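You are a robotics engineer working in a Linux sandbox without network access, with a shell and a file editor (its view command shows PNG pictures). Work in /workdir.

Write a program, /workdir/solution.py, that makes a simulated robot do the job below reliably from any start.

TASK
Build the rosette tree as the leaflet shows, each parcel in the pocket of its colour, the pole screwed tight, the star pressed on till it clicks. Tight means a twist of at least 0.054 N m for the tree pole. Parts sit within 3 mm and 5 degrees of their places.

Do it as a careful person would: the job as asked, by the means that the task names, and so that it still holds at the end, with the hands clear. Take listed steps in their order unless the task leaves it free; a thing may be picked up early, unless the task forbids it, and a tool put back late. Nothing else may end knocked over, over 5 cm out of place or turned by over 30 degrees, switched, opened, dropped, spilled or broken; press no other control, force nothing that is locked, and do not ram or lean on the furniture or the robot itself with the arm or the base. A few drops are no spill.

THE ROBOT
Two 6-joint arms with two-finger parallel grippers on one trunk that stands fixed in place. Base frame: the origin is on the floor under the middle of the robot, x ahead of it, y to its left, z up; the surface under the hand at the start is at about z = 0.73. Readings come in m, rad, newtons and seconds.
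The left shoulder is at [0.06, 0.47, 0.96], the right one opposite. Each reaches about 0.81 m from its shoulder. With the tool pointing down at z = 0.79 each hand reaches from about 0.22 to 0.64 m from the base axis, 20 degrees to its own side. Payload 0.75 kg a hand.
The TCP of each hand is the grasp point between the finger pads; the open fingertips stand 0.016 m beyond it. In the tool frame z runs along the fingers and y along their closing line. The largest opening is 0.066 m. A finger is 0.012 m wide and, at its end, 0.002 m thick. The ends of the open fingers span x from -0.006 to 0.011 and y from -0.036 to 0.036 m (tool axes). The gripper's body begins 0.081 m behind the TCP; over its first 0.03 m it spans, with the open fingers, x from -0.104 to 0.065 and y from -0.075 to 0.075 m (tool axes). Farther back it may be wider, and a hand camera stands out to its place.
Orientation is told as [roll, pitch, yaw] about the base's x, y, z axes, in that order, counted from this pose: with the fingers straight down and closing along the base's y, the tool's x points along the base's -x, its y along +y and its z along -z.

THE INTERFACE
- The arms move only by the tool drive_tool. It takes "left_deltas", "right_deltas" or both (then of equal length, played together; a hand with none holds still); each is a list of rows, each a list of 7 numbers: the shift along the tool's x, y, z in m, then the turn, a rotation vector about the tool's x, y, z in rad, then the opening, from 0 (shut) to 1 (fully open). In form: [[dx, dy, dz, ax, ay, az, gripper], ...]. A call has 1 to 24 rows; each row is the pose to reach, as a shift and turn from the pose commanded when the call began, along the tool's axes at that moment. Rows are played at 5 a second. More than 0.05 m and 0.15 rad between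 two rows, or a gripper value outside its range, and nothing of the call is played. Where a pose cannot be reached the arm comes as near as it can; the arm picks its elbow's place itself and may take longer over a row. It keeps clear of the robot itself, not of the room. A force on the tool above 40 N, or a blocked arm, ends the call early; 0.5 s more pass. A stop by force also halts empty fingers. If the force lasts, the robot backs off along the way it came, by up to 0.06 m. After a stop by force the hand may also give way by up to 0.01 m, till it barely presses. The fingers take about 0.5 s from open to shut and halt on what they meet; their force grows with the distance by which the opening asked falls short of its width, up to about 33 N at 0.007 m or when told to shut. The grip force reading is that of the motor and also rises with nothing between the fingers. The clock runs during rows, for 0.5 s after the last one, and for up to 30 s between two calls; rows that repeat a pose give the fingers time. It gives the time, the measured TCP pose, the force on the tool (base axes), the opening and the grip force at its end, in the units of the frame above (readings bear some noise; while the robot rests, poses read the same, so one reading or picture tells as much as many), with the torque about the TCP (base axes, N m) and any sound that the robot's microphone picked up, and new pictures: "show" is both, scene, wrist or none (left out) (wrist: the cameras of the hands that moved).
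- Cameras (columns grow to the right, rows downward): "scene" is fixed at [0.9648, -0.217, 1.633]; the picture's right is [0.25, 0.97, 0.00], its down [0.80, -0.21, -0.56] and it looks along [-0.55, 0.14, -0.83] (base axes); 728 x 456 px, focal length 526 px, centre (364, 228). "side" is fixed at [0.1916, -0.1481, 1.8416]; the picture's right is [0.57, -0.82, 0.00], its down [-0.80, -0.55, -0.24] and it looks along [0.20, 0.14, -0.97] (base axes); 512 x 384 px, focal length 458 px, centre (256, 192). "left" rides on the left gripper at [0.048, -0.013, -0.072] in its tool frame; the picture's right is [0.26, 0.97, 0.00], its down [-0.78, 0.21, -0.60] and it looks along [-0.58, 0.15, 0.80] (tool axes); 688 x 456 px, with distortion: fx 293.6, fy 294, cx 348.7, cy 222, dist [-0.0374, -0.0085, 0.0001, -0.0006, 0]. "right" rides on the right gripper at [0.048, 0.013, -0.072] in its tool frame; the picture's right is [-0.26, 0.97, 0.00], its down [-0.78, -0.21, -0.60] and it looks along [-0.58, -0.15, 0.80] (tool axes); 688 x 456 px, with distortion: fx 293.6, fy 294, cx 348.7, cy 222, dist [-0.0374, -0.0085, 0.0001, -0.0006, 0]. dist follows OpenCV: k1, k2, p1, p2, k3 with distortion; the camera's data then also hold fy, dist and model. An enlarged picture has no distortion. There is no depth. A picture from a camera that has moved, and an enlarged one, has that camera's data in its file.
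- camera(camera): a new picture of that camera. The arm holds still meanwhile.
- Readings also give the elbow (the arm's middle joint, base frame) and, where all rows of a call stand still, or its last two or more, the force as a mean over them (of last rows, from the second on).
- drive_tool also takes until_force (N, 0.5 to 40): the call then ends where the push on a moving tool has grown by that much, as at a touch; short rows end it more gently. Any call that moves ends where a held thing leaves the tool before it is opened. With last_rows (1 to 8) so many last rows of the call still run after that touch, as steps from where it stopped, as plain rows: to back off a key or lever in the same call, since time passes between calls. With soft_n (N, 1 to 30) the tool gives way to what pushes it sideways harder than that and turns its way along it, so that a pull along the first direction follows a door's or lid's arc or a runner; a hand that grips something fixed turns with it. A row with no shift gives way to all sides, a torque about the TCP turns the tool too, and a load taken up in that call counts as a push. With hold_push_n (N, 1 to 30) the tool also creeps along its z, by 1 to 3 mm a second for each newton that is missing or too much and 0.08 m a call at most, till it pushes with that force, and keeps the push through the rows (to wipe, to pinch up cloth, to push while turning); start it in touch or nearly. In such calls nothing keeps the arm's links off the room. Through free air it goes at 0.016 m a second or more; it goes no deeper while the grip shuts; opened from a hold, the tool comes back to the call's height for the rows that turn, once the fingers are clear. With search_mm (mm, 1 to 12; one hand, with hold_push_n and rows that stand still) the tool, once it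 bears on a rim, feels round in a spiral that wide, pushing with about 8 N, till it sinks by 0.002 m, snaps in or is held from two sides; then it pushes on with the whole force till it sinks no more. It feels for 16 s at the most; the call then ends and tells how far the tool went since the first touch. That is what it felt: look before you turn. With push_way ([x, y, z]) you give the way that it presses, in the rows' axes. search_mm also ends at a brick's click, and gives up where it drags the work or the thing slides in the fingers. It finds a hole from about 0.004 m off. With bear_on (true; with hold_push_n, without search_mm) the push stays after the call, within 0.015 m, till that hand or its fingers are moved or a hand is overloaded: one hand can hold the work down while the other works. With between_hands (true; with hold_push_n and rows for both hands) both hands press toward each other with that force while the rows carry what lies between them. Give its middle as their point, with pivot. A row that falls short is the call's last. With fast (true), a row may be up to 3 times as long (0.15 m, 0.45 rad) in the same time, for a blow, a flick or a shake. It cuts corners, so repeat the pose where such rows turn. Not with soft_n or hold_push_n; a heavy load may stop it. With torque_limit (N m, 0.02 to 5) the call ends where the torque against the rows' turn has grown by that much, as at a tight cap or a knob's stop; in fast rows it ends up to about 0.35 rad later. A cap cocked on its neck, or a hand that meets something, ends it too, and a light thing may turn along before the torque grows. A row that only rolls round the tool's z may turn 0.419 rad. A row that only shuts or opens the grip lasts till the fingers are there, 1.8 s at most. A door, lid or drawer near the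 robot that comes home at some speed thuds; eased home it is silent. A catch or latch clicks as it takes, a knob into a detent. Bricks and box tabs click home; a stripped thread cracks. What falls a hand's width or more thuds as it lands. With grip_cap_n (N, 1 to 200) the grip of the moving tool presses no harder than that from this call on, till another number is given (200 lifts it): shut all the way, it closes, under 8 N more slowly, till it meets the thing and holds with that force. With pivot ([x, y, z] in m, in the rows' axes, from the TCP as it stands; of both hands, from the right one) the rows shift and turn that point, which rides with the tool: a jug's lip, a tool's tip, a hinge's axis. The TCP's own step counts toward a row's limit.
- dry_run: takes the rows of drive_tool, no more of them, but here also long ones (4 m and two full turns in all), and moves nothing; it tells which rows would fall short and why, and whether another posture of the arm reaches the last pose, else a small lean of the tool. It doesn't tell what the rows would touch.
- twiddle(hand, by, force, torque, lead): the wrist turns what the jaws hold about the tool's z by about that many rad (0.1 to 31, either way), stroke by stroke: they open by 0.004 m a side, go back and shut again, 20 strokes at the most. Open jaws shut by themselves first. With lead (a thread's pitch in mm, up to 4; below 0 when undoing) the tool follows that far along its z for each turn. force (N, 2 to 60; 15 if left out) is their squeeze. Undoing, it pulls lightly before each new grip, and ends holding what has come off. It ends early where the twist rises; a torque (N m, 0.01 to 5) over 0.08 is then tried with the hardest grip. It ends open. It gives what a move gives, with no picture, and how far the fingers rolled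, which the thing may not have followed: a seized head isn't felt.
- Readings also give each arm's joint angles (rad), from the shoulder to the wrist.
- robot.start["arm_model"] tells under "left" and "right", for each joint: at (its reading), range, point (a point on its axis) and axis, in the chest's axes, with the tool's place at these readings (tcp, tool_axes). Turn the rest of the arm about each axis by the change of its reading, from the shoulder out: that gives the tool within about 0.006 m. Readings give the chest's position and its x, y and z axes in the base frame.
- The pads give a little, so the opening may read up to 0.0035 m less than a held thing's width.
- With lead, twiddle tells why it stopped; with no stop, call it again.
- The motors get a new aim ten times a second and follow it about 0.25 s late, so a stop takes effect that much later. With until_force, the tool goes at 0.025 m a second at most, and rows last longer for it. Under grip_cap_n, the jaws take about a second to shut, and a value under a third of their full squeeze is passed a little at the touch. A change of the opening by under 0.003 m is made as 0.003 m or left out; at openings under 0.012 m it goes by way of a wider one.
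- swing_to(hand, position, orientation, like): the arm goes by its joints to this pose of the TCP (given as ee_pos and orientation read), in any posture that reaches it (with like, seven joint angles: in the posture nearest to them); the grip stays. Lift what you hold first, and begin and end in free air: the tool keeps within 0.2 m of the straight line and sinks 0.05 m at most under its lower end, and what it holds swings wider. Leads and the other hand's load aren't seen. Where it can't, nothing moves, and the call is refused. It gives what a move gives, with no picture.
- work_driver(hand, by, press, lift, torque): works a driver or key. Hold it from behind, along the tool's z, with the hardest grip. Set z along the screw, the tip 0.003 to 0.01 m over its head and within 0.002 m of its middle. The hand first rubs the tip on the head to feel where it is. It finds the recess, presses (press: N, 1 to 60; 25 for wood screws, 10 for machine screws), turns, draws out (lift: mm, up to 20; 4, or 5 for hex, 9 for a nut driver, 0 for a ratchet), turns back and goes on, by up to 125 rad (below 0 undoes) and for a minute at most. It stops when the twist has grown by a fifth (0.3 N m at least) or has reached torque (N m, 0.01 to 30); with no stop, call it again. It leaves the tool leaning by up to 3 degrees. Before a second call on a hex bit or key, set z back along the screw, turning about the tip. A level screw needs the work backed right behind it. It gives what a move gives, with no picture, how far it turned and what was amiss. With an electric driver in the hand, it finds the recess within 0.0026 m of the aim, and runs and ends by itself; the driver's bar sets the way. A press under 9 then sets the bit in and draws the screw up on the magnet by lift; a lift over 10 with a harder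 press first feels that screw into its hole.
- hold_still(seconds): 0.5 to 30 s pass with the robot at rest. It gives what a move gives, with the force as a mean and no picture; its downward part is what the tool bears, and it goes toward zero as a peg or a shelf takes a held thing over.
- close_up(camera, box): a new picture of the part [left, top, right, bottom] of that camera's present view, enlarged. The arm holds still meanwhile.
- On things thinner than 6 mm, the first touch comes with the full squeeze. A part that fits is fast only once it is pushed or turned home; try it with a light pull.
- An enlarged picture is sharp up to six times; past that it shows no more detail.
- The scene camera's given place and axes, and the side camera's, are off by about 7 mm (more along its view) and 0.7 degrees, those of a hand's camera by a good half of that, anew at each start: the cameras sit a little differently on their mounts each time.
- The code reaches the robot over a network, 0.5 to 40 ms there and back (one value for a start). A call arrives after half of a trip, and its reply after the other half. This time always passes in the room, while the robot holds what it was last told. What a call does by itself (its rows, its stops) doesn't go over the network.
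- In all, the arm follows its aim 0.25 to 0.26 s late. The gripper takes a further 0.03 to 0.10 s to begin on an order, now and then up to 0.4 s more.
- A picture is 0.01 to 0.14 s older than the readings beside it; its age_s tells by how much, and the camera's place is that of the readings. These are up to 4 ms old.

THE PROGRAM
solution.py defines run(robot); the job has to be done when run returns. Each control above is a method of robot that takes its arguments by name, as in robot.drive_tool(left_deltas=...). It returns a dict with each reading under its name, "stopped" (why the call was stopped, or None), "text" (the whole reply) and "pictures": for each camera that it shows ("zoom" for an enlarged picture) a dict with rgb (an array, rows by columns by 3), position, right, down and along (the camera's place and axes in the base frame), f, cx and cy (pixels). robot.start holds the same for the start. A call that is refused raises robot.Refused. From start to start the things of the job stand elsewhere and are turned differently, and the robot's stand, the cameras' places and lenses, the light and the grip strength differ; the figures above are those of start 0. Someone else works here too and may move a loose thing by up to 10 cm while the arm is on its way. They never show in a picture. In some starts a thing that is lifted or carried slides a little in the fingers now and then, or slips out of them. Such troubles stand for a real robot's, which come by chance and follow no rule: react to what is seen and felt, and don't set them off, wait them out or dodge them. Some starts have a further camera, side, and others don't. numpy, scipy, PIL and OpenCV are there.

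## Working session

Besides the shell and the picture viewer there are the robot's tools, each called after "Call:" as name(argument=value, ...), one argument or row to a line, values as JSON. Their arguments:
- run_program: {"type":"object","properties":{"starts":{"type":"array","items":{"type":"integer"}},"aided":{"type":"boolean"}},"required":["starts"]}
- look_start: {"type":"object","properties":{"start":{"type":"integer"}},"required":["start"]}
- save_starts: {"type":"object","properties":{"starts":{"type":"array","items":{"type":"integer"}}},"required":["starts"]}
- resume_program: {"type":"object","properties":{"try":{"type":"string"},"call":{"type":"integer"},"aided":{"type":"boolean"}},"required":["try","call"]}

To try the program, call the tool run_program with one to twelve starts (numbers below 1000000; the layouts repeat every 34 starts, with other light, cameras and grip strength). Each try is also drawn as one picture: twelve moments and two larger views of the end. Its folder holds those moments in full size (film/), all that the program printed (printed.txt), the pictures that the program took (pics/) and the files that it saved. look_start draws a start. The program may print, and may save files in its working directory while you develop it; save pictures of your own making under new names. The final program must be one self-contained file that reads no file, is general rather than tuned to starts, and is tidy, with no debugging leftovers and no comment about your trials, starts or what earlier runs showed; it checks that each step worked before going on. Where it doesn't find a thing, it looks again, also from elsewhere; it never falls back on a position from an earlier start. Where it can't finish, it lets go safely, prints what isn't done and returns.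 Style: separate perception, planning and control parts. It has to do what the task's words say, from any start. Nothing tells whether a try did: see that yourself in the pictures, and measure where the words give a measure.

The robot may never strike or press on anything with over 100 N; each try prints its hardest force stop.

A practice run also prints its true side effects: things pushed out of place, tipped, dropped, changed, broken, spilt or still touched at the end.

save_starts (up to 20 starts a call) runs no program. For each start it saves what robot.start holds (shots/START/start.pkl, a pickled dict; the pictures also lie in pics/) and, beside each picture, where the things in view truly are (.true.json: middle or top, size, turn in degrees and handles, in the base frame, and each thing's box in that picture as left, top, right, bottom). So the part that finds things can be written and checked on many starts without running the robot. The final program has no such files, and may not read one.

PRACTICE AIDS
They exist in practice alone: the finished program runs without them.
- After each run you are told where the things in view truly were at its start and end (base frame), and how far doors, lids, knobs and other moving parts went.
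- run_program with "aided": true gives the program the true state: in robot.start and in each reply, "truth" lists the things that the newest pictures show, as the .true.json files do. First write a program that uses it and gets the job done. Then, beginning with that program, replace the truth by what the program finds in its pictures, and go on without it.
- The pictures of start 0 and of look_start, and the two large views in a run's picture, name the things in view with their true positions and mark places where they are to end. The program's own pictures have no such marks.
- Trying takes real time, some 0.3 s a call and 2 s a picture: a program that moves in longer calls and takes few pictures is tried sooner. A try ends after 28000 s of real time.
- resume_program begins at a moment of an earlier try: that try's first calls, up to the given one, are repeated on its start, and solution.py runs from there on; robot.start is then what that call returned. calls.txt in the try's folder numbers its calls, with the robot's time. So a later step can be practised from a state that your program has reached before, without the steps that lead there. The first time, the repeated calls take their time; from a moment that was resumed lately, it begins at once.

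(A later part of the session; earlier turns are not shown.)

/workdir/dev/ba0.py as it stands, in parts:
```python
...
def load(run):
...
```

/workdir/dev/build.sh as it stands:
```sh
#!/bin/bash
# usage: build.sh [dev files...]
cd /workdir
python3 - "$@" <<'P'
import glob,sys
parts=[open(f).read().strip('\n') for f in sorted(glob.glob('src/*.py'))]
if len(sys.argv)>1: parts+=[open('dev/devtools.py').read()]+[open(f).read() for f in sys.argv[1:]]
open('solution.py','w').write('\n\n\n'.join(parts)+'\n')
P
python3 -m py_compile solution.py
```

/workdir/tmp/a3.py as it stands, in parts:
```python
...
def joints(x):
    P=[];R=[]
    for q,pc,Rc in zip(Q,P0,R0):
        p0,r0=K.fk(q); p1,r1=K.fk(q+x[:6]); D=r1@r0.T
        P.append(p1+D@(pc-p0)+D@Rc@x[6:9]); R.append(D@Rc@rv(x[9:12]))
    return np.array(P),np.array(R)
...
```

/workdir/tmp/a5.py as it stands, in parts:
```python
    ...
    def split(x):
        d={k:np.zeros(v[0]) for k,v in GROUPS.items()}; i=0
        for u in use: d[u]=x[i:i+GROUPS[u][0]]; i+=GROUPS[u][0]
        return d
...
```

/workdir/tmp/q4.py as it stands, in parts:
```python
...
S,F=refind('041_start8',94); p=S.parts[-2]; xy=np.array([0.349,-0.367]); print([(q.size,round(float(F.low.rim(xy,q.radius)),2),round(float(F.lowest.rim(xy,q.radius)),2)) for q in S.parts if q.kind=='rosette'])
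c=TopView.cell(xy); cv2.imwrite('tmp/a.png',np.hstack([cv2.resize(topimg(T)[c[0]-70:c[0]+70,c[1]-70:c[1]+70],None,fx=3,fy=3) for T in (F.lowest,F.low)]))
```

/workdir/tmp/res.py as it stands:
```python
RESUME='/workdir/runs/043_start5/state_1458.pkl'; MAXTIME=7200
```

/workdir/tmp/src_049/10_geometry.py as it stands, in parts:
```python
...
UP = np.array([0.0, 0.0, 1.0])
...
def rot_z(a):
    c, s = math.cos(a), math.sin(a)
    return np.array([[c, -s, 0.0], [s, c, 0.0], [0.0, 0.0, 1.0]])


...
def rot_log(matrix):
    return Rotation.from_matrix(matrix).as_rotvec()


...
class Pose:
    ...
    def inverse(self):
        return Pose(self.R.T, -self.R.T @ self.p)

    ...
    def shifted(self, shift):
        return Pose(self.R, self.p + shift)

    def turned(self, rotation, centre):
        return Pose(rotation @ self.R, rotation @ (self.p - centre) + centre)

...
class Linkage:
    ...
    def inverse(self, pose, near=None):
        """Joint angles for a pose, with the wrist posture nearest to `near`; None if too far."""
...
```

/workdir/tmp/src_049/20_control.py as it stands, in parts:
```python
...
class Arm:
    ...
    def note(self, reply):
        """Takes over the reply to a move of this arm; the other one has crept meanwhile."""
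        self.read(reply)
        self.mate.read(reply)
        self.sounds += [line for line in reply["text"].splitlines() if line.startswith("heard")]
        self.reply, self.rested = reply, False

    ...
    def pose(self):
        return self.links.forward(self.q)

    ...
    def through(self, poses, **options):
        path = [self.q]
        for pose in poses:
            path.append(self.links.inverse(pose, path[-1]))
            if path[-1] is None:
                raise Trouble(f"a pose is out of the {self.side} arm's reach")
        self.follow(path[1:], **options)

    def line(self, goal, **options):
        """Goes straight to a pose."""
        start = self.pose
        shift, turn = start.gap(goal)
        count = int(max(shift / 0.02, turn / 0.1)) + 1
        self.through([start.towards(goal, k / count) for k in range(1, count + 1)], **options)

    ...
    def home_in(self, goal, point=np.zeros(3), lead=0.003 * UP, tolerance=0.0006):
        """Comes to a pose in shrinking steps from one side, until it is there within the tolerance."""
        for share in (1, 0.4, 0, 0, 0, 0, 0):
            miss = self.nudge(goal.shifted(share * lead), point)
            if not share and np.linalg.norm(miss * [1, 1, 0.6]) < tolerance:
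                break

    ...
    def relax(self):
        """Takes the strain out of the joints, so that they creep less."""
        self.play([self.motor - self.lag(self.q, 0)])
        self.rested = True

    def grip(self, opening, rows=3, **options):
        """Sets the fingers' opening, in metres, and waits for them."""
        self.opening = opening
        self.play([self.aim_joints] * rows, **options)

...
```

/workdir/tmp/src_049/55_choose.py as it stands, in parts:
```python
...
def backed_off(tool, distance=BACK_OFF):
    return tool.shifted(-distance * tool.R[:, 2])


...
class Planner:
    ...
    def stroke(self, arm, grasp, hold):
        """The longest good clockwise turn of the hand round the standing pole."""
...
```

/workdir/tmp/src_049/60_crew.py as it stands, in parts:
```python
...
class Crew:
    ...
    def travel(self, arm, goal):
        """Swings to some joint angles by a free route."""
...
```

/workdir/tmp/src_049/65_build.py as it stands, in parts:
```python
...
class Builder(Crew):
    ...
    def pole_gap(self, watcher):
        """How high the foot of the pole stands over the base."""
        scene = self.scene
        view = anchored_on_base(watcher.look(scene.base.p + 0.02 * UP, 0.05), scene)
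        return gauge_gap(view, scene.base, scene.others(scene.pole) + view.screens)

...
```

```bash
cd /workdir && grep -n "torque_limit" runs/049_start14/calls.log | cut -c1-420 | sed -E 's/right joint.*elbow[^;]*;//' | tail -12; echo; grep -n -E "resisted|GAP|grip " runs/049_start14/log.txt | sed -n 5,60p | tr '\n' ';' | cut -c1-2500; echo; for r in runs/048_* runs/04[1-7]_*; do echo -n "$(basename $r):$(grep -c resisted $r/log.txt) "; done
```

```text
359:#359 drive_tool {'right_deltas': 23, 'torque_limit': 0.081} | t: 476.2 ; right joints allow a turn about the tool's z of: [4.014, -1.92]
370:#370 drive_tool {'right_deltas': 23, 'torque_limit': 0.081} | t: 499.4 ; right joints allow a turn about the tool's z of: [4.014, -2.094]
379:#379 drive_tool {'right_deltas': 23, 'torque_limit': 0.081} | t: 522.9 ; right joints allow a turn about the tool's z of: [4.014, -2.094]
388:#388 drive_tool {'right_deltas': 23, 'torque_limit': 0.081} | t: 542.8 ; right joints allow a turn about the tool's z of: [4.014, -1.92]
397:#397 drive_tool {'right_deltas': 23, 'torque_limit': 0.081} | t: 564.0 ; right joints allow a turn about the tool's z of: [4.014, -1.92]
406:#406 drive_tool {'right_deltas': 23, 'torque_limit': 0.081} | t: 586.0 ; right joints allow a turn about the tool's z of: [4.014, -1.92]
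415:#415 drive_tool {'right_deltas': 23, 'torque_limit': 0.081} | t: 606.2 ; right joints allow a turn about the tool's z of: [4.014, -2.094]
425:#425 drive_tool {'right_deltas': 23, 'torque_limit': 0.081} | t: 630.1 ; right joints allow a turn about the tool's z of: [4.014, -1.92]
434:#434 drive_tool {'right_deltas': 23, 'torque_limit': 0.081} | t: 649.6 ; right joints allow a turn about the tool's z of: [3.316, -2.618] ; stopped in row 16 (right hand): the torque grew by the amount asked; the commanded pose is now the measured one
447:#447 drive_tool {'right_deltas': 23, 'torque_limit': 0.081} | t: 673.0 ; right joints allow a turn about the tool's z of: [4.014, -1.92]
456:#456 drive_tool {'right_deltas': 23, 'torque_limit': 0.081} | t: 695.0 ; right joints allow a turn about the tool's z of: [4.014, -1.92]
465:#465 drive_tool {'right_deltas': 23, 'torque_limit': 0.081} | t: 716.3 ; right joints allow a turn about the tool's z of: [4.014, -2.094]

106:#278 328s    grip 0.0086 21.7;131:#316 424s    GAP 2.90;135:#321 434s    grip 0.0086 20.6;137:#325 451s    GAP 2.70;141:#330 460s    grip 0.0065 28.9;143:#334 488s    GAP 2.40;148:#340 498s    grip 0.0079 17.3;150:#344 523s    GAP 2.10;154:#349 532s    grip 0.0079 16.5;156:#353 557s    GAP 1.80;160:#358 567s    grip 0.0068 19.6;162:#362 592s    GAP 1.60;168:#369 603s    grip 0.0068 13.8;170:#373 623s    GAP 1.40;174:#378 632s    grip 0.0083 33.2;176:#382 660s    GAP 1.20;180:#387 669s    grip 0.0076 33.1;182:#391 689s    GAP 0.90;186:#396 698s    grip 0.0068 33.1;188:#400 721s    GAP 0.60;192:#405 730s    grip 0.0065 32.8;194:#409 754s    GAP 0.20;198:#414 763s    grip 0.0076 33.1;200:#418 783s    GAP -0.20;205:#424 792s    grip 0.0068 33.0;207:#428 819s    GAP -0.20;211:#433 828s    grip 0.0065 33.3;212:#435 842s resisted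;214:#438 847s    GAP -0.20;221:#446 857s    grip 0.0068 33.0;223:#450 880s    GAP -0.20;227:#455 889s    grip 0.0065 33.3;229:#459 913s    GAP -0.20;233:#464 922s    grip 0.0079 33.0;235:#468 944s    GAP -0.20;244:#490 970s    grip 0.0234 12.4;271:#545 1042s    grip 0.0198 0.4;312:#613 1163s    grip 0.0198 15.3;339:#665 1231s    grip 0.0202 0.6;371:#724 1341s    grip 0.0212 16.0;398:#780 1407s    grip 0.0194 1.2;443:#852 1538s    grip 0.0209 15.7;478:#914 1615s    grip 0.0205 0.5;529:#993 1767s    grip 0.0209 16.1;561:#1049 1854s    grip 0.0209 0.5;602:#1117 1971s    grip 0.0212 16.0;642:#1183 2059s    grip 0.0187 1.8;686:#1253 2221s    grip 0.0209 15.4;713:#1304 2269s    grip 0.0202 1.5;757:#1373 2469s    grip 0.0284 11.9;

048_start1:2 048_start10:2 048_start11:2 048_start12:2 048_start13:1 048_start14:1 048_start36:2 048_start39:2 048_start52:6 048_start6:2 041_start1: 041_start10: 041_start11:2 041_start12: 041_start2: 041_start3:2 041_start4:3 041_start5: 041_start6: 041_start7: 041_start8:0 041_start9: 042_start1:2 042_start18:0 042_start2:0 042_start4:0 042_start5:0 042_start6:1 042_start7:1 042_start9:1 043_start1:0 043_start4:1 043_start5:0 043_start6:2 043_start7:1 043_start9:1 044_start6:0 045_start0: 046_start6:0 047_start5:0 grep: runs/041_start1/log.txt: No such file or directory
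grep: runs/041_start10/log.txt: No such file or directory
grep: runs/041_start12/log.txt: No such file or directory
grep: runs/041_start2/log.txt: No such file or directory
grep: runs/041_start5/log.txt: No such file or directory
grep: runs/041_start6/log.txt: No such file or directory
grep: runs/041_start7/log.txt: No such file or directory
grep: runs/041_start9/log.txt: No such file or directory
grep: runs/045_start0/log.txt: No such file or directory
```

```bash
cd /workdir && ls runs/049_start14 | head -20 | tr '\n' ' '; echo; grep -n "torque_limit" runs/049_start14/calls.txt | tail -8 | cut -c1-100; grep -n -i "torque" runs/049_start14/calls.txt | tail -3 | rev | cut -c1-300 | rev; cat runs/049_start14/printed.txt | head; ls runs/049_start14/*.json runs/049_start14/*.txt
```

```text
calls.log calls.txt film film.png gauges.pkl log.txt nudges.pkl pics printed.txt solution.py state_1032.pkl state_1050.pkl state_1097.pkl state_111.pkl state_1118.pkl state_1163.pkl state_1184.pkl state_1233.pkl state_1254.pkl state_1286.pkl 
The tree is built.
calls 1427 real 2577s
runs/049_start14/calls.txt
runs/049_start14/log.txt
runs/049_start14/printed.txtbash: rev: command not found
bash: rev: command not found
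ls: cannot access 'runs/049_start14/*.json': No such file or directory
```

```bash
cd /workdir && cat dev/resume.sh; ls dev; ls shots | head -30 | tr '\n' ' '; python3 - <<'P'
import json,glob
for f in sorted(glob.glob('shots/0/pics/*.true.json'))[:4]:
    d=json.load(open(f)); 
    L=d if isinstance(d,list) else d.get('things',d)
    print(f,[ (x.get('name'),) for x in L][:30])
    for x in L:
        if 'pole' in x.get('name',''): print(x)
P
grep -il pole runs/0[01]*/printed.txt runs/02*/printed.txt | head -30
```

```text
#!/bin/bash
# usage: resume.sh try call [maxtime] [more dev files]
cd /workdir; f=/workdir/runs/$1/state_$2.pkl; echo "RESUME='$f'; MAXTIME=${3:-7200}" > tmp/res.py; shift; shift; shift
dev/build.sh dev/harness.py tmp/res.py "$@"; ls $f
ba0.py
base0.py
build.sh
devtools.py
e1.py
e10.py
e11.py
e12.py
e13.py
e14.py
e15.py
e16.py
e17.py
e2.py
e3.py
e4.py
e5.py
e6.py
e7.py
e8.py
e9.py
exp1.py
exp2.py
harness.py
ik0.py
kin0.py
plot.py
resume.sh
s1.py
s2.py
t1.py
t2.py
x5.py
0 1 10 11 12 13 14 15 16 17 18 19 2 3 4 5 6 7 8 9 shots/0/pics/000_left.true.json [('red toy parcel',), ('blue toy parcel',), ('red toy parcel',), ('blue toy parcel',), ('tree trunk',), ('giant green rosette',), ('red spacer bead',), ('huge cream rosette',), ('red spacer bead',), ('large green rosette',), ('red spacer bead',), ('medium cream rosette',), ('red spacer bead',), ('small green rosette',), ('red spacer bead',), ('little cream rosette',)]
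shots/0/pics/000_right.true.json [('red toy parcel',), ('blue toy parcel',), ('red toy parcel',), ('blue toy parcel',), ('tree trunk',), ('giant green rosette',), ('red spacer bead',), ('huge cream rosette',), ('red spacer bead',), ('large green rosette',), ('red spacer bead',), ('medium cream rosette',), ('red spacer bead',), ('small green rosette',), ('red spacer bead',), ('little cream rosette',)]
shots/0/pics/000_scene.true.json [('red toy parcel',), ('blue toy parcel',), ('red toy parcel',), ('blue toy parcel',), ('tree trunk',), ('giant green rosette',), ('red spacer bead',), ('huge cream rosette',), ('red spacer bead',), ('large green rosette',), ('red spacer bead',), ('medium cream rosette',), ('red spacer bead',), ('small green rosette',), ('red spacer bead',), ('little cream rosette',)]
shots/0/pics/000_side.true.json [('red toy parcel',), ('blue toy parcel',), ('red toy parcel',), ('blue toy parcel',), ('tree trunk',), ('giant green rosette',), ('red spacer bead',), ('huge cream rosette',), ('red spacer bead',), ('large green rosette',), ('red spacer bead',), ('medium cream rosette',), ('red spacer bead',), ('small green rosette',), ('red spacer bead',), ('little cream rosette',)]
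runs/002_start5/printed.txt
runs/006_start5/printed.txt
```

```bash
cd /workdir && grep -E "^ *(43[0-9]|44[0-9]) " runs/049_start14/calls.txt | cut -c1-220 | head -30; head -3 runs/049_start14/calls.txt | cut -c1-300; ls runs/049_start14/state_* | tr '\n' ' ' | sed 's/runs.049_start14.//g'
```

```text
430 640.4 s drive_tool
431 641.3 s drive_tool
432 642.2 s drive_tool
433 643.9 s drive_tool
434 649.6 s drive_tool
435 650.4 s swing_to
436 651.1 s drive_tool
437 652.4 s drive_tool
438 652.4 s close_up
439 658.2 s drive_tool
440 659.2 s drive_tool
441 660.1 s drive_tool
442 661.0 s drive_tool
443 661.9 s drive_tool
444 662.8 s drive_tool
445 663.7 s drive_tool
446 665.5 s drive_tool
447 673.0 s drive_tool
448 673.7 s drive_tool
449 675.0 s drive_tool
1 2.0 s swing_to
2 4.0 s swing_to
3 5.3 s swing_to
state_1032.pkl state_1050.pkl state_1097.pkl state_111.pkl state_1118.pkl state_1163.pkl state_1184.pkl state_1233.pkl state_1254.pkl state_1286.pkl state_130.pkl state_1305.pkl state_1352.pkl state_1374.pkl state_150.pkl state_175.pkl state_192.pkl state_215.pkl state_235.pkl state_260.pkl state_279.pkl state_469.pkl state_491.pkl state_526.pkl state_546.pkl state_595.pkl state_614.pkl state_647.pkl state_666.pkl state_705.pkl state_725.pkl state_757.pkl state_781.pkl state_834.pkl state_853.pkl state_896.pkl state_915.pkl state_94.pkl state_974.pkl state_994.pkl 
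```

```bash
cd /workdir && ls runs/049_start14/pics | wc -l; ls runs/049_start14/pics | grep -E "^(3[89]|4[0-6])" | tr '\n' ' '; ls runs/049_start14/pics | sed -n 60,80p | tr '\n' ' '; grep -n -i -E "screw|tight|twist" NOTES* notes* 2>/dev/null | head -20; ls
```

```text
434
383_zoom.json 383_zoom.png 393_zoom.json 393_zoom.png 403_zoom.json 403_zoom.png 415_zoom.json 415_zoom.png 425_zoom.json 425_zoom.png 435_zoom.json 435_zoom.png 444_zoom.json 444_zoom.png 454_zoom.json 454_zoom.png 464_zoom.json 464_zoom.png 092_right.png 095_right.json 095_right.png 099_right.json 099_right.png 1001_zoom.json 1001_zoom.png 1012_zoom.json 1012_zoom.png 1016_zoom.json 1016_zoom.png 1023_zoom.json 1023_zoom.png 102_right.json 102_right.png 1030_zoom.json 1030_zoom.png 1034_zoom.json 1034_zoom.png 1037_zoom.json 1037_zoom.png __pycache__
data
dev
pics
runs
shots
solution.py
src
start0
tmp
```

```bash
cd /workdir && python3 - <<'P'
import cv2,numpy as np
ims=[]
for n in (393,403,415,425,435,444,454,464):
    im=cv2.imread(f'runs/049_start14/pics/{n}_zoom.png'); h,w=im.shape[:2]
    c=im[40:h-60,w//2-90:w//2+90].copy(); cv2.putText(c,str(n),(3,15),0,0.5,(0,0,255),1); ims.append(c)
cv2.imwrite('tmp/a.png',np.hstack(ims))
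P
```

```text
(no output)
```

View /workdir/tmp/a.png

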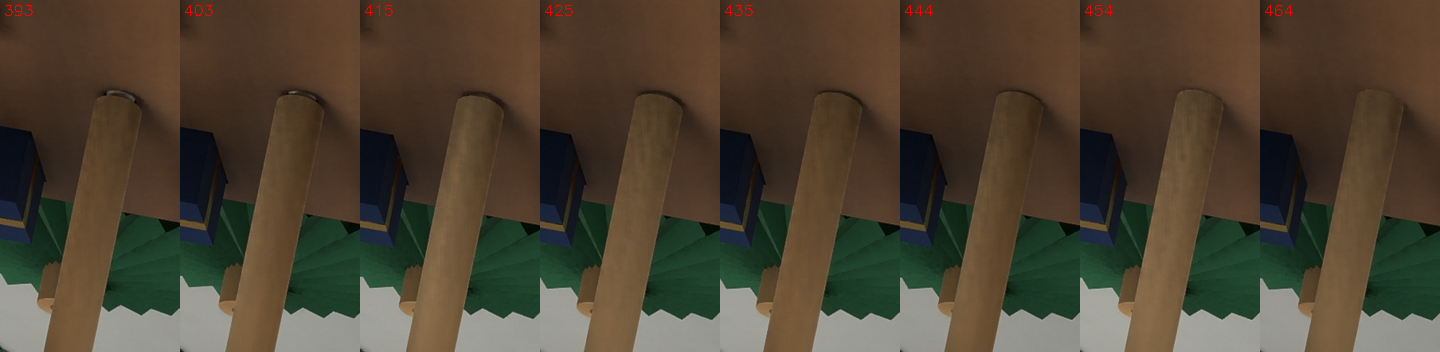

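```bash
cd /workdir && cat runs/049_start14/pics/464_zoom.json | cut -c1-600; echo; ls runs/049_start14/pics | grep png | sort -n | tr '\n' ' ' | cut -c1-1800; echo; grep -E "close_up" runs/049_start14/calls.txt | awk '$1>270 && $1<500' | tr '\n' ';'
```

```text
{"position": [0.5633, 0.2263, 0.8741], "right": [0.958, -0.0783, -0.2757], "down": [0.2787, 0.0295, 0.9599], "along": [-0.0671, -0.9965, 0.05], "f": 1104.9, "cx": 359.6, "cy": 742.5, "age_s": 0.082}

000_left.png 000_right.png 000_scene.png 000_side.png 006_left.png 009_left.png 013_left.png 016_left.png 019_left.png 023_left.png 026_left.png 030_left.png 033_left.png 036_left.png 040_left.png 043_left.png 047_left.png 050_left.png 053_left.png 058_right.png 061_right.png 065_right.png 068_right.png 072_right.png 075_right.png 078_right.png 082_right.png 085_right.png 088_right.png 092_right.png 095_right.png 099_right.png 102_right.png 105_right.png 113_zoom.png 119_zoom.png 131_zoom.png 134_zoom.png 143_zoom.png 149_zoom.png 157_zoom.png 164_zoom.png 175_zoom.png 178_zoom.png 194_zoom.png 199_zoom.png 204_zoom.png 209_zoom.png 221_zoom.png 225_zoom.png 238_zoom.png 243_zoom.png 251_zoom.png 256_zoom.png 269_zoom.png 272_zoom.png 286_zoom.png 292_zoom.png 299_zoom.png 305_zoom.png 316_zoom.png 323_zoom.png 326_zoom.png 344_zoom.png 348_zoom.png 352_zoom.png 362_zoom.png 372_zoom.png 383_zoom.png 393_zoom.png 403_zoom.png 415_zoom.png 425_zoom.png 435_zoom.png 444_zoom.png 454_zoom.png 464_zoom.png 474_zoom.png 485_zoom.png 498_zoom.png 507_zoom.png 517_zoom.png 527_zoom.png 532_zoom.png 548_zoom.png 553_zoom.png 558_zoom.png 571_zoom.png 578_zoom.png 586_zoom.png 591_zoom.png 605_zoom.png 610_zoom.png 617_zoom.png 628_zoom.png 634_zoom.png 637_zoom.png 640_zoom.png 643_zoom.png 650_zoom.png 657_zoom.png 662_zoom.png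 675_zoom.png 680_zoom.png 684_zoom.png 698_zoom.png 704_zoom.png 711_zoom.png 716_zoom.png 730_zoom.png 736_zoom.png 741_zoom.png 750_zoom.png 753_zoom.png 758_zoom.png 764_zoom.png 772_zoom.png 778_zoom.png 793_zoom.png 798_zoom.png 804_zoom.png 813_zoom.png 819_zoom.png 828_zoom.png 833_zoom.png 851_zoom.png 856_zoom.png 862_zoom.png 870_zoom.png 877_zoom.png 881_zoom.png 884_zoom.png 888_zoom.png 893_zoom.png 899_zoom.png 906_zoom.png 911_zoom.png 92

272 295.7 s close_up;282 309.7 s close_up;289 317.0 s close_up;292 320.3 s close_up;309 342.6 s close_up;312 345.9 s close_up;316 361.9 s close_up;325 382.4 s close_up;334 406.6 s close_up;344 431.1 s close_up;353 454.4 s close_up;362 478.2 s close_up;373 501.5 s close_up;382 524.9 s close_up;391 544.9 s close_up;400 565.8 s close_up;409 588.0 s close_up;418 608.2 s close_up;428 632.2 s close_up;438 652.4 s close_up;450 675.0 s close_up;459 697.1 s close_up;468 718.3 s close_up;478 736.5 s close_up;483 743.7 s close_up;497 761.7 s close_up;
```

```bash
cd /workdir && cat > tmp/pg.py <<'P'
import cv2,numpy as np,sys
run=sys.argv[1]; x0,x1,y0,y1=map(int,sys.argv[2].split(','))
ims=[]
for n in sys.argv[3:]:
    im=cv2.imread(f'runs/{run}/pics/{n}_zoom.png')[y0:y1,x0:x1].astype(np.float32)
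    g=cv2.GaussianBlur(im,(0,0),0.8); g=g+4*(g-cv2.GaussianBlur(g,(0,0),6))
    c=cv2.resize(np.clip(g*1.4,0,255).astype(np.uint8),None,fx=2,fy=2,interpolation=cv2.INTER_CUBIC); cv2.putText(c,str(n),(3,15),0,0.5,(0,0,255),1); ims.append(c)
cv2.imwrite('tmp/a.png',np.hstack(ims))
P
python3 tmp/pg.py 049_start14 315,415,110,400 454 464 474 485 498 507 517
```

```text
(no output)
```

View /workdir/tmp/a.png

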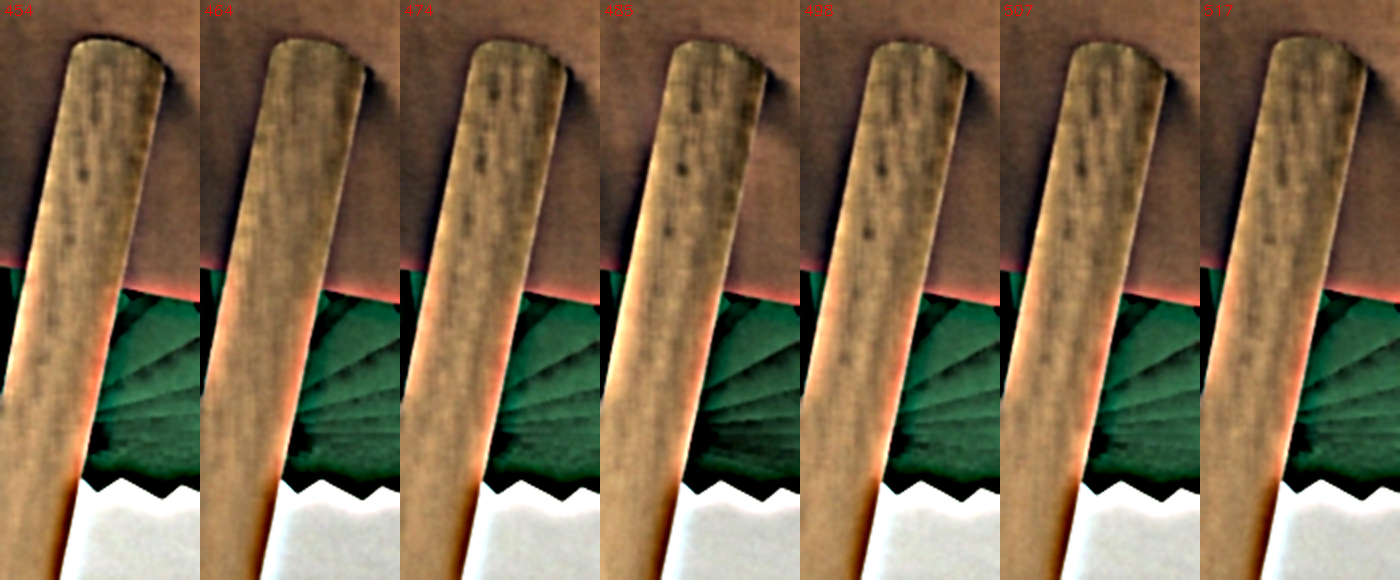

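```bash
cd /workdir && cat > tmp/x_tq.py <<'P'
def _prep(b,robot):
    scene=b.scene; pole=scene.pole; pole.placed=False
    arm=b.taken.arm; g=b.taken.grasp.firm
    run=b.planner.stroke(arm,g,g.pose.inverse())
    pole.placed=True
    angle=(len(run.poses)-2)*2*np.pi/pole.turns
    print('angle',np.degrees(angle),arm.side)
    b.travel(arm,arm.links.inverse(backed_off(run.poses[1]),run.joints[1]))
    arm.line(run.poses[1],pace=0.6)
    grasp=scene.base.inverse()@run.poses[1]
    def turn(goal,sink=0.0,**options):
        start=arm.pose
        by=goal-rot_log(start.R@(scene.base@grasp).R.T)[2]
        shares=np.linspace(0,1,int(abs(by)/0.12)+2)[1:]
        arm.through([start.turned(rot_z(by*share),scene.base.p).shifted(-UP*sink*share) for share in shares],**options)
    for cap,limit in [(0,.02),(0,.04),(200,5),(200,5),(15,5),(15,5),(200,.07),(200,.06),(200,.05),(200,.04),(200,.03),(20,.06),(20,.05),(20,.04),(20,.03),(20,.02),(10,.04),(10,.03),(10,.02)]:
        arm.home_in(scene.base@grasp,lead=0*UP,tolerance=0.001)
        if cap: arm.grip(0,rows=5,grip_cap_n=cap)
        t0=arm.reply[arm.side+'_ft_torque']; gf=arm.reply[arm.side+'_grasp_force']; R0=arm.pose.R
        res=''
        try: turn(-angle,0.001,torque_limit=limit)
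        except Resisted: res='STOP'
        print(cap,limit,'grip',gf,res,'turned %.0f'%np.degrees(rot_log(arm.pose.R@R0.T)[2]),'tq',t0,arm.reply[arm.side+'_ft_torque'],'f',arm.force)
        arm.relax(); arm.grip(run.opening); turn(0)
    raise KeyboardInterrupt
P
dev/resume.sh 049_start14 469 7200 tmp/x_tq.py; grep -n "^#46[5-9]" runs/049_start14/calls.log | cut -c1-80; for s in 1 12 14 52; do grep " grip 0.00" runs/049_start$s/log.txt | awk '{printf "%s ", $5}'; echo; done
```

```text
/workdir/runs/049_start14/state_469.pkl
465:#465 drive_tool {'right_deltas': 23, 'torque_limit': 0.081} | t: 716.3 ; rig
466:#466 drive_tool {'right_deltas': 1} | t: 717.0 ; right joints allow a turn a
467:#467 drive_tool {'right_deltas': 3} | t: 718.3 ; right joints allow a turn a
468:#468 close_up {'camera': 'left', 'box': [257, 30, 432, 145]} | 3.80 times; i
469:#469 drive_tool {'right_deltas': 4} | t: 721.9 ; right joints allow a turn a
19.4 23.1 23.7 22.5 22.4 23.3 33.2 33.2 32.8 33.3 33.8 33.1 32.9 33.2 33.0 32.7 33.2 
20.1 17.6 18.0 15.0 18.8 13.4 12.9 13.3 29.8 29.6 30.1 29.3 30.4 29.7 30.2 30.3 30.3 30.0 
21.7 20.6 28.9 17.3 16.5 19.6 13.8 33.2 33.1 33.1 32.8 33.1 33.0 33.3 33.0 33.3 33.0 
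21.7 18.7 19.4 18.3 19.7 17.6 18.6 19.5 20.3 19.7 18.7 18.0 32.0 32.6 31.7 31.6 32.2 32.3 32.3 32.0 32.2 32.0 31.8 32.0 31.7 31.9 
```

Call:
resume_program(
  try="049_start14",
  call=469,
)

```text
start 14: the program ran to its end; ended at 1085 s after 176 calls; force stops 0; side effects: none; picture: runs/050_start14/film.png
truly, at the start (base frame, m): red toy parcel middle [0.425, -0.051, 0.751], turned -11.0 degrees; blue toy parcel middle [0.355, 0.032, 0.751], turned -7.0 degrees; red toy parcel middle [0.308, 0.039, 0.751], turned -149.0 degrees; blue toy parcel middle [0.308, -0.125, 0.751], turned -74.0 degrees; tree trunk middle [0.59, 0.123, 0.764], turned 51.0 degrees; giant green rosette middle [0.602, 0.304, 0.751], turned 144.0 degrees; red spacer bead middle [0.361, 0.262, 0.744], turned 171.0 degrees; huge cream rosette middle [0.593, -0.314, 0.751], turned -61.0 degrees; red spacer bead middle [0.351, 0.123, 0.744], turned -149.0 degrees; large green rosette middle [0.492, -0.167, 0.75], turned -90.0 degrees; red spacer bead middle [0.332, 0.313, 0.744], turned -134.0 degrees; medium cream rosette middle [0.448, 0.203, 0.75], turned -94.0 degrees; red spacer bead middle [0.298, -0.02, 0.744], turned -67.0 degrees; small green rosette middle [0.396, -0.346, 0.75], turned -53.0 degrees; red spacer bead middle [0.412, -0.01, 0.744], turned -90.0 degrees; little cream rosette middle [0.401, 0.324, 0.749], turned 7.0 degrees
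truly, at the end (base frame, m): red toy parcel middle [0.486, 0.024, 0.765], turned -90.0 degrees; blue toy parcel middle [0.556, 0.024, 0.765], turned 0.0 degrees; red toy parcel middle [0.556, -0.048, 0.765], turned -180.0 degrees; blue toy parcel middle [0.486, -0.048, 0.765], turned -90.0 degrees; tree trunk middle [0.589, 0.122, 0.764], turned 51.0 degrees; giant green rosette middle [0.601, 0.303, 0.751], turned 144.0 degrees; red spacer bead middle [0.36, 0.261, 0.744], turned 171.0 degrees; huge cream rosette middle [0.592, -0.315, 0.751], turned -61.0 degrees; red spacer bead middle [0.35, 0.122, 0.744], turned -149.0 degrees; large green rosette middle [0.491, -0.168, 0.75], turned -90.0 degrees; red spacer bead middle [0.331, 0.312, 0.744], turned -134.0 degrees; medium cream rosette middle [0.447, 0.202, 0.75], turned -94.0 degrees; red spacer bead middle [0.297, -0.021, 0.744], turned -67.0 degrees; small green rosette middle [0.395, -0.347, 0.75], turned -53.0 degrees; red spacer bead middle [0.411, -0.011, 0.744], turned -90.0 degrees; little cream rosette middle [0.4, 0.323, 0.749], turned 7.0 degrees
angle 90.0 right
0 0.02 grip 0.1  turned -90 tq [0.08, 0.03, 0.34] [0.03, 0.16, 0.42] f [ -8.1 -16.2   5.2]
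0 0.04 grip 0.2  turned -90 tq [-0.29, -0.13, -0.27] [0.03, 0.16, 0.42] f [ -8.1 -15.8   5.3]
200 5 grip 32.3  turned -90 tq [-0.19, 0.0, -0.41] [-0.02, 0.17, 0.47] f [ -5.7 -15.7   6.1]
200 5 grip 33.0  turned -90 tq [-0.16, -0.11, -0.05] [-0.03, 0.13, 0.46] f [ -6.2 -15.9   5.9]
15 5 grip 18.3  turned -90 tq [-0.12, -0.07, -0.26] [-0.09, 0.1, 0.43] f [ -4.9 -15.3   5.8]
15 5 grip 13.0  turned -90 tq [0.27, 0.14, 0.24] [0.07, 0.15, 0.46] f [ -5.5 -14.2   6.8]
200 0.07 grip 33.0 STOP turned -55 tq [-0.06, 0.0, -0.28] [0.05, -0.01, -0.11] f [ 1.4  2.2 -2.6]
200 0.06 grip 32.9 STOP turned -54 tq [-0.16, -0.05, -0.44] [-0.07, 0.13, -0.05] f [ 1.   2.3 -2.1]
200 0.05 grip 33.0 STOP turned -53 tq [0.03, -0.03, -0.15] [-0.08, 0.14, -0.07] f [ 1.3  2.5 -0.7]
200 0.04 grip 33.1 STOP turned -37 tq [0.12, 0.09, -0.1] [-0.22, 0.05, 0.01] f [1.5 1.1 0.6]
200 0.03 grip 33.0  turned -90 tq [0.18, 0.08, 0.29] [0.01, 0.1, 0.45] f [ -2.9 -12.7   5.8]
20 0.06 grip 22.7  turned -90 tq [0.18, 0.01, 0.05] [-0.01, 0.15, 0.47] f [ -5.1 -15.2   6.8]
20 0.05 grip 22.8  turned -90 tq [0.22, 0.06, 0.09] [0.01, 0.18, 0.44] f [ -4.7 -14.6   6.1]
20 0.04 grip 27.0 STOP turned -58 tq [-0.03, -0.09, -0.03] [0.15, -0.45, -0.07] f [ 4.5  5.3 -1.6]
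20 0.03 grip 25.7  turned -90 tq [0.23, 0.11, 0.12] [0.0, 0.18, 0.45] f [ -5.  -16.9   5.6]
20 0.02 grip 27.0  turned -90 tq [0.21, 0.05, 0.08] [0.01, 0.11, 0.49] f [ -4.7 -15.1   5. ]
10 0.04 grip 12.4  turned -90 tq [0.28, 0.04, 0.24] [0.04, 0.13, 0.42] f [ -6.5 -17.5   5.4]
10 0.03 grip 14.1  turned -91 tq [0.06, 0.04, -0.11] [0.04, 0.15, 0.4] f [ -6.5 -17.3   5.9]
10 0.02 grip 12.9 STOP turned -52 tq [-0.04, -0.02, -0.27] [0.05, -0.13, -0.01] f [-0.6 -1.4 -2.7]
ABORT
calls 645 real 1502s
```

```bash
cd /workdir && cat > tmp/x_tq.py <<'P'
def _prep(b,robot):
    scene=b.scene; pole=scene.pole; pole.placed=False
    arm=b.taken.arm; g=b.taken.grasp.firm
    run=b.planner.stroke(arm,g,g.pose.inverse())
    pole.placed=True
    angle=(len(run.poses)-2)*2*np.pi/pole.turns
    b.travel(arm,arm.links.inverse(backed_off(run.poses[1]),run.joints[1]))
    arm.line(run.poses[1],pace=0.6)
    grasp=scene.base.inverse()@run.poses[1]
    S=arm.side
    def turn(goal,sink=0.0,**options):
        start=arm.pose
        by=goal-rot_log(start.R@(scene.base@grasp).R.T)[2]
        shares=np.linspace(0,1,int(abs(by)/0.12)+2)[1:]
        arm.through([start.turned(rot_z(by*share),scene.base.p).shifted(-UP*sink*share) for share in shares],**options)
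    def rd(): return np.r_[arm.reply[S+'_force'],arm.reply[S+'_ft_torque']]
    def look(): b.pole_gap(arm.mate); return robot.n
    print('look',look())
    for cap in (0,4,8,15,200):
        arm.home_in(scene.base@grasp,lead=0.006*UP,tolerance=0.001)
        if cap: arm.grip(0,rows=9,grip_cap_n=cap)
        z0=arm.pose.p[2]; out=[]
        try:
            start=arm.pose
            arm.line(start.shifted(-0.03*UP),pace=0.15); out.append('dz %.1f gf %.1f w %.1f'%((arm.pose.p[2]-z0)*1e3,arm.reply[S+'_grasp_force'],arm.width*1e3)); out.append(rd())
            arm.note(robot.hold_still(seconds=3)); out.append('dz %.1f'%((arm.pose.p[2]-z0)*1e3)); out.append(rd()[2])
        except Trouble as t: out.append(str(t))
        print('AX',cap,*out)
        arm.relax(); arm.grip(run.opening); arm.line(scene.base@grasp)
    print('look',look())
    for cap,pace in [(0,1),(0,1),(200,1),(200,1),(0,.25),(200,.25),(200,.25)]:
        arm.home_in(scene.base@grasp,lead=0*UP,tolerance=0.001)
        if cap: arm.grip(0,rows=5,grip_cap_n=cap)
        R0=arm.pose.R; out=[]
        for k in (1,2,3):
            turn(-0.12*k,pace=pace,rest=0); r=rd(); lever=arm.pose.p-scene.base.p
            out.append('%.0f: F[%.1f %.1f] t %.2f tp %.3f'%(np.degrees(rot_log(arm.pose.R@R0.T)[2]),r[0],r[1],r[5],r[5]+np.cross(lever,r[:3])[2]))
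        print('ROT',cap,pace,*out,sep=' | ')
        arm.relax(); arm.grip(run.opening); turn(0)
    print('look',look())
    raise KeyboardInterrupt
P
dev/resume.sh 049_start14 469 7200 tmp/x_tq.py
```

```text
/workdir/runs/049_start14/state_469.pkl
```

Call:
resume_program(
  try="049_start14",
  call=469,
)

```text
start 14: the program ran to its end; ended at 884 s after 122 calls; force stops 0; side effects: none; picture: runs/051_start14/film.png
truly, at the start (base frame, m): red toy parcel middle [0.425, -0.051, 0.751], turned -11.0 degrees; blue toy parcel middle [0.355, 0.032, 0.751], turned -7.0 degrees; red toy parcel middle [0.308, 0.039, 0.751], turned -149.0 degrees; blue toy parcel middle [0.308, -0.125, 0.751], turned -74.0 degrees; tree trunk middle [0.59, 0.123, 0.764], turned 51.0 degrees; giant green rosette middle [0.602, 0.304, 0.751], turned 144.0 degrees; red spacer bead middle [0.361, 0.262, 0.744], turned 171.0 degrees; huge cream rosette middle [0.593, -0.314, 0.751], turned -61.0 degrees; red spacer bead middle [0.351, 0.123, 0.744], turned -149.0 degrees; large green rosette middle [0.492, -0.167, 0.75], turned -90.0 degrees; red spacer bead middle [0.332, 0.313, 0.744], turned -134.0 degrees; medium cream rosette middle [0.448, 0.203, 0.75], turned -94.0 degrees; red spacer bead middle [0.298, -0.02, 0.744], turned -67.0 degrees; small green rosette middle [0.396, -0.346, 0.75], turned -53.0 degrees; red spacer bead middle [0.412, -0.01, 0.744], turned -90.0 degrees; little cream rosette middle [0.401, 0.324, 0.749], turned 7.0 degrees
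truly, at the end (base frame, m): red toy parcel middle [0.487, 0.025, 0.765], turned -91.0 degrees; blue toy parcel middle [0.558, 0.024, 0.765], turned -1.0 degrees; red toy parcel middle [0.557, -0.048, 0.765], turned 179.0 degrees; blue toy parcel middle [0.486, -0.047, 0.765], turned -91.0 degrees; tree trunk middle [0.59, 0.123, 0.764], turned 51.0 degrees; giant green rosette middle [0.602, 0.304, 0.751], turned 144.0 degrees; red spacer bead middle [0.361, 0.262, 0.744], turned 171.0 degrees; huge cream rosette middle [0.593, -0.314, 0.751], turned -61.0 degrees; red spacer bead middle [0.351, 0.123, 0.744], turned -149.0 degrees; large green rosette middle [0.492, -0.167, 0.75], turned -90.0 degrees; red spacer bead middle [0.332, 0.313, 0.744], turned -134.0 degrees; medium cream rosette middle [0.448, 0.203, 0.75], turned -94.0 degrees; red spacer bead middle [0.298, -0.02, 0.744], turned -67.0 degrees; small green rosette middle [0.396, -0.346, 0.75], turned -53.0 degrees; red spacer bead middle [0.412, -0.01, 0.744], turned -90.0 degrees; little cream rosette middle [0.401, 0.324, 0.749], turned 7.0 degrees
look 6
AX 0 dz -30.5 gf 0.1 w 28.4 [-13.    -6.9    6.9   -0.35  -0.12  -0.23] dz -30.4 4.7
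AX 4 dz -19.6 gf 6.2 w 6.8 [-13.6   -6.5    9.     0.06   0.08  -0.08] dz -20.4 8.1
AX 8 dz -13.3 gf 9.2 w 6.5 [-11.6   -5.6   10.8   -0.24   0.08  -0.26] dz -17.8 9.0
AX 15 dz -13.5 gf 17.0 w 6.1 [-15.    -7.3   13.4   -0.26   0.04  -0.3 ] dz -13.7 9.4
AX 200 dz -4.6 gf 32.9 w 5.8 [-17.3   -9.4   17.6   -0.3    0.08  -0.25] dz -4.9 15.4
look 54
ROT | 0 | 1 | -6: F[15.9 8.2] t 0.33 tp 0.401 | -13: F[14.6 9.2] t 0.30 tp 0.347 | -20: F[14.3 8.0] t 0.28 tp 0.320
ROT | 0 | 1 | -7: F[16.6 8.8] t 0.33 tp 0.404 | -14: F[15.1 8.9] t 0.29 tp 0.348 | -20: F[14.1 8.3] t 0.29 tp 0.329
ROT | 200 | 1 | -6: F[16.1 8.0] t 0.41 tp 0.476 | -13: F[16.9 9.3] t 0.38 tp 0.440 | -20: F[15.3 10.1] t 0.33 tp 0.371
ROT | 200 | 1 | -7: F[17.5 9.0] t 0.43 tp 0.516 | -14: F[16.1 10.1] t 0.38 tp 0.450 | -21: F[16.5 10.9] t 0.33 tp 0.389
ROT | 0 | 0.25 | -7: F[16.5 8.6] t 0.38 tp 0.460 | -14: F[15.0 8.3] t 0.31 tp 0.369 | -21: F[13.3 8.3] t 0.30 tp 0.351
ROT | 200 | 0.25 | -7: F[15.1 9.0] t 0.25 tp 0.310 | -14: F[17.1 10.6] t 0.32 tp 0.375 | -21: F[16.1 10.8] t 0.35 tp 0.393
ROT | 200 | 0.25 | -7: F[17.5 8.1] t 0.40 tp 0.460 | -14: F[17.5 11.3] t 0.32 tp 0.363 | -21: F[16.4 10.8] t 0.32 tp 0.349
look 122
ABORT
calls 591 real 211s
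```

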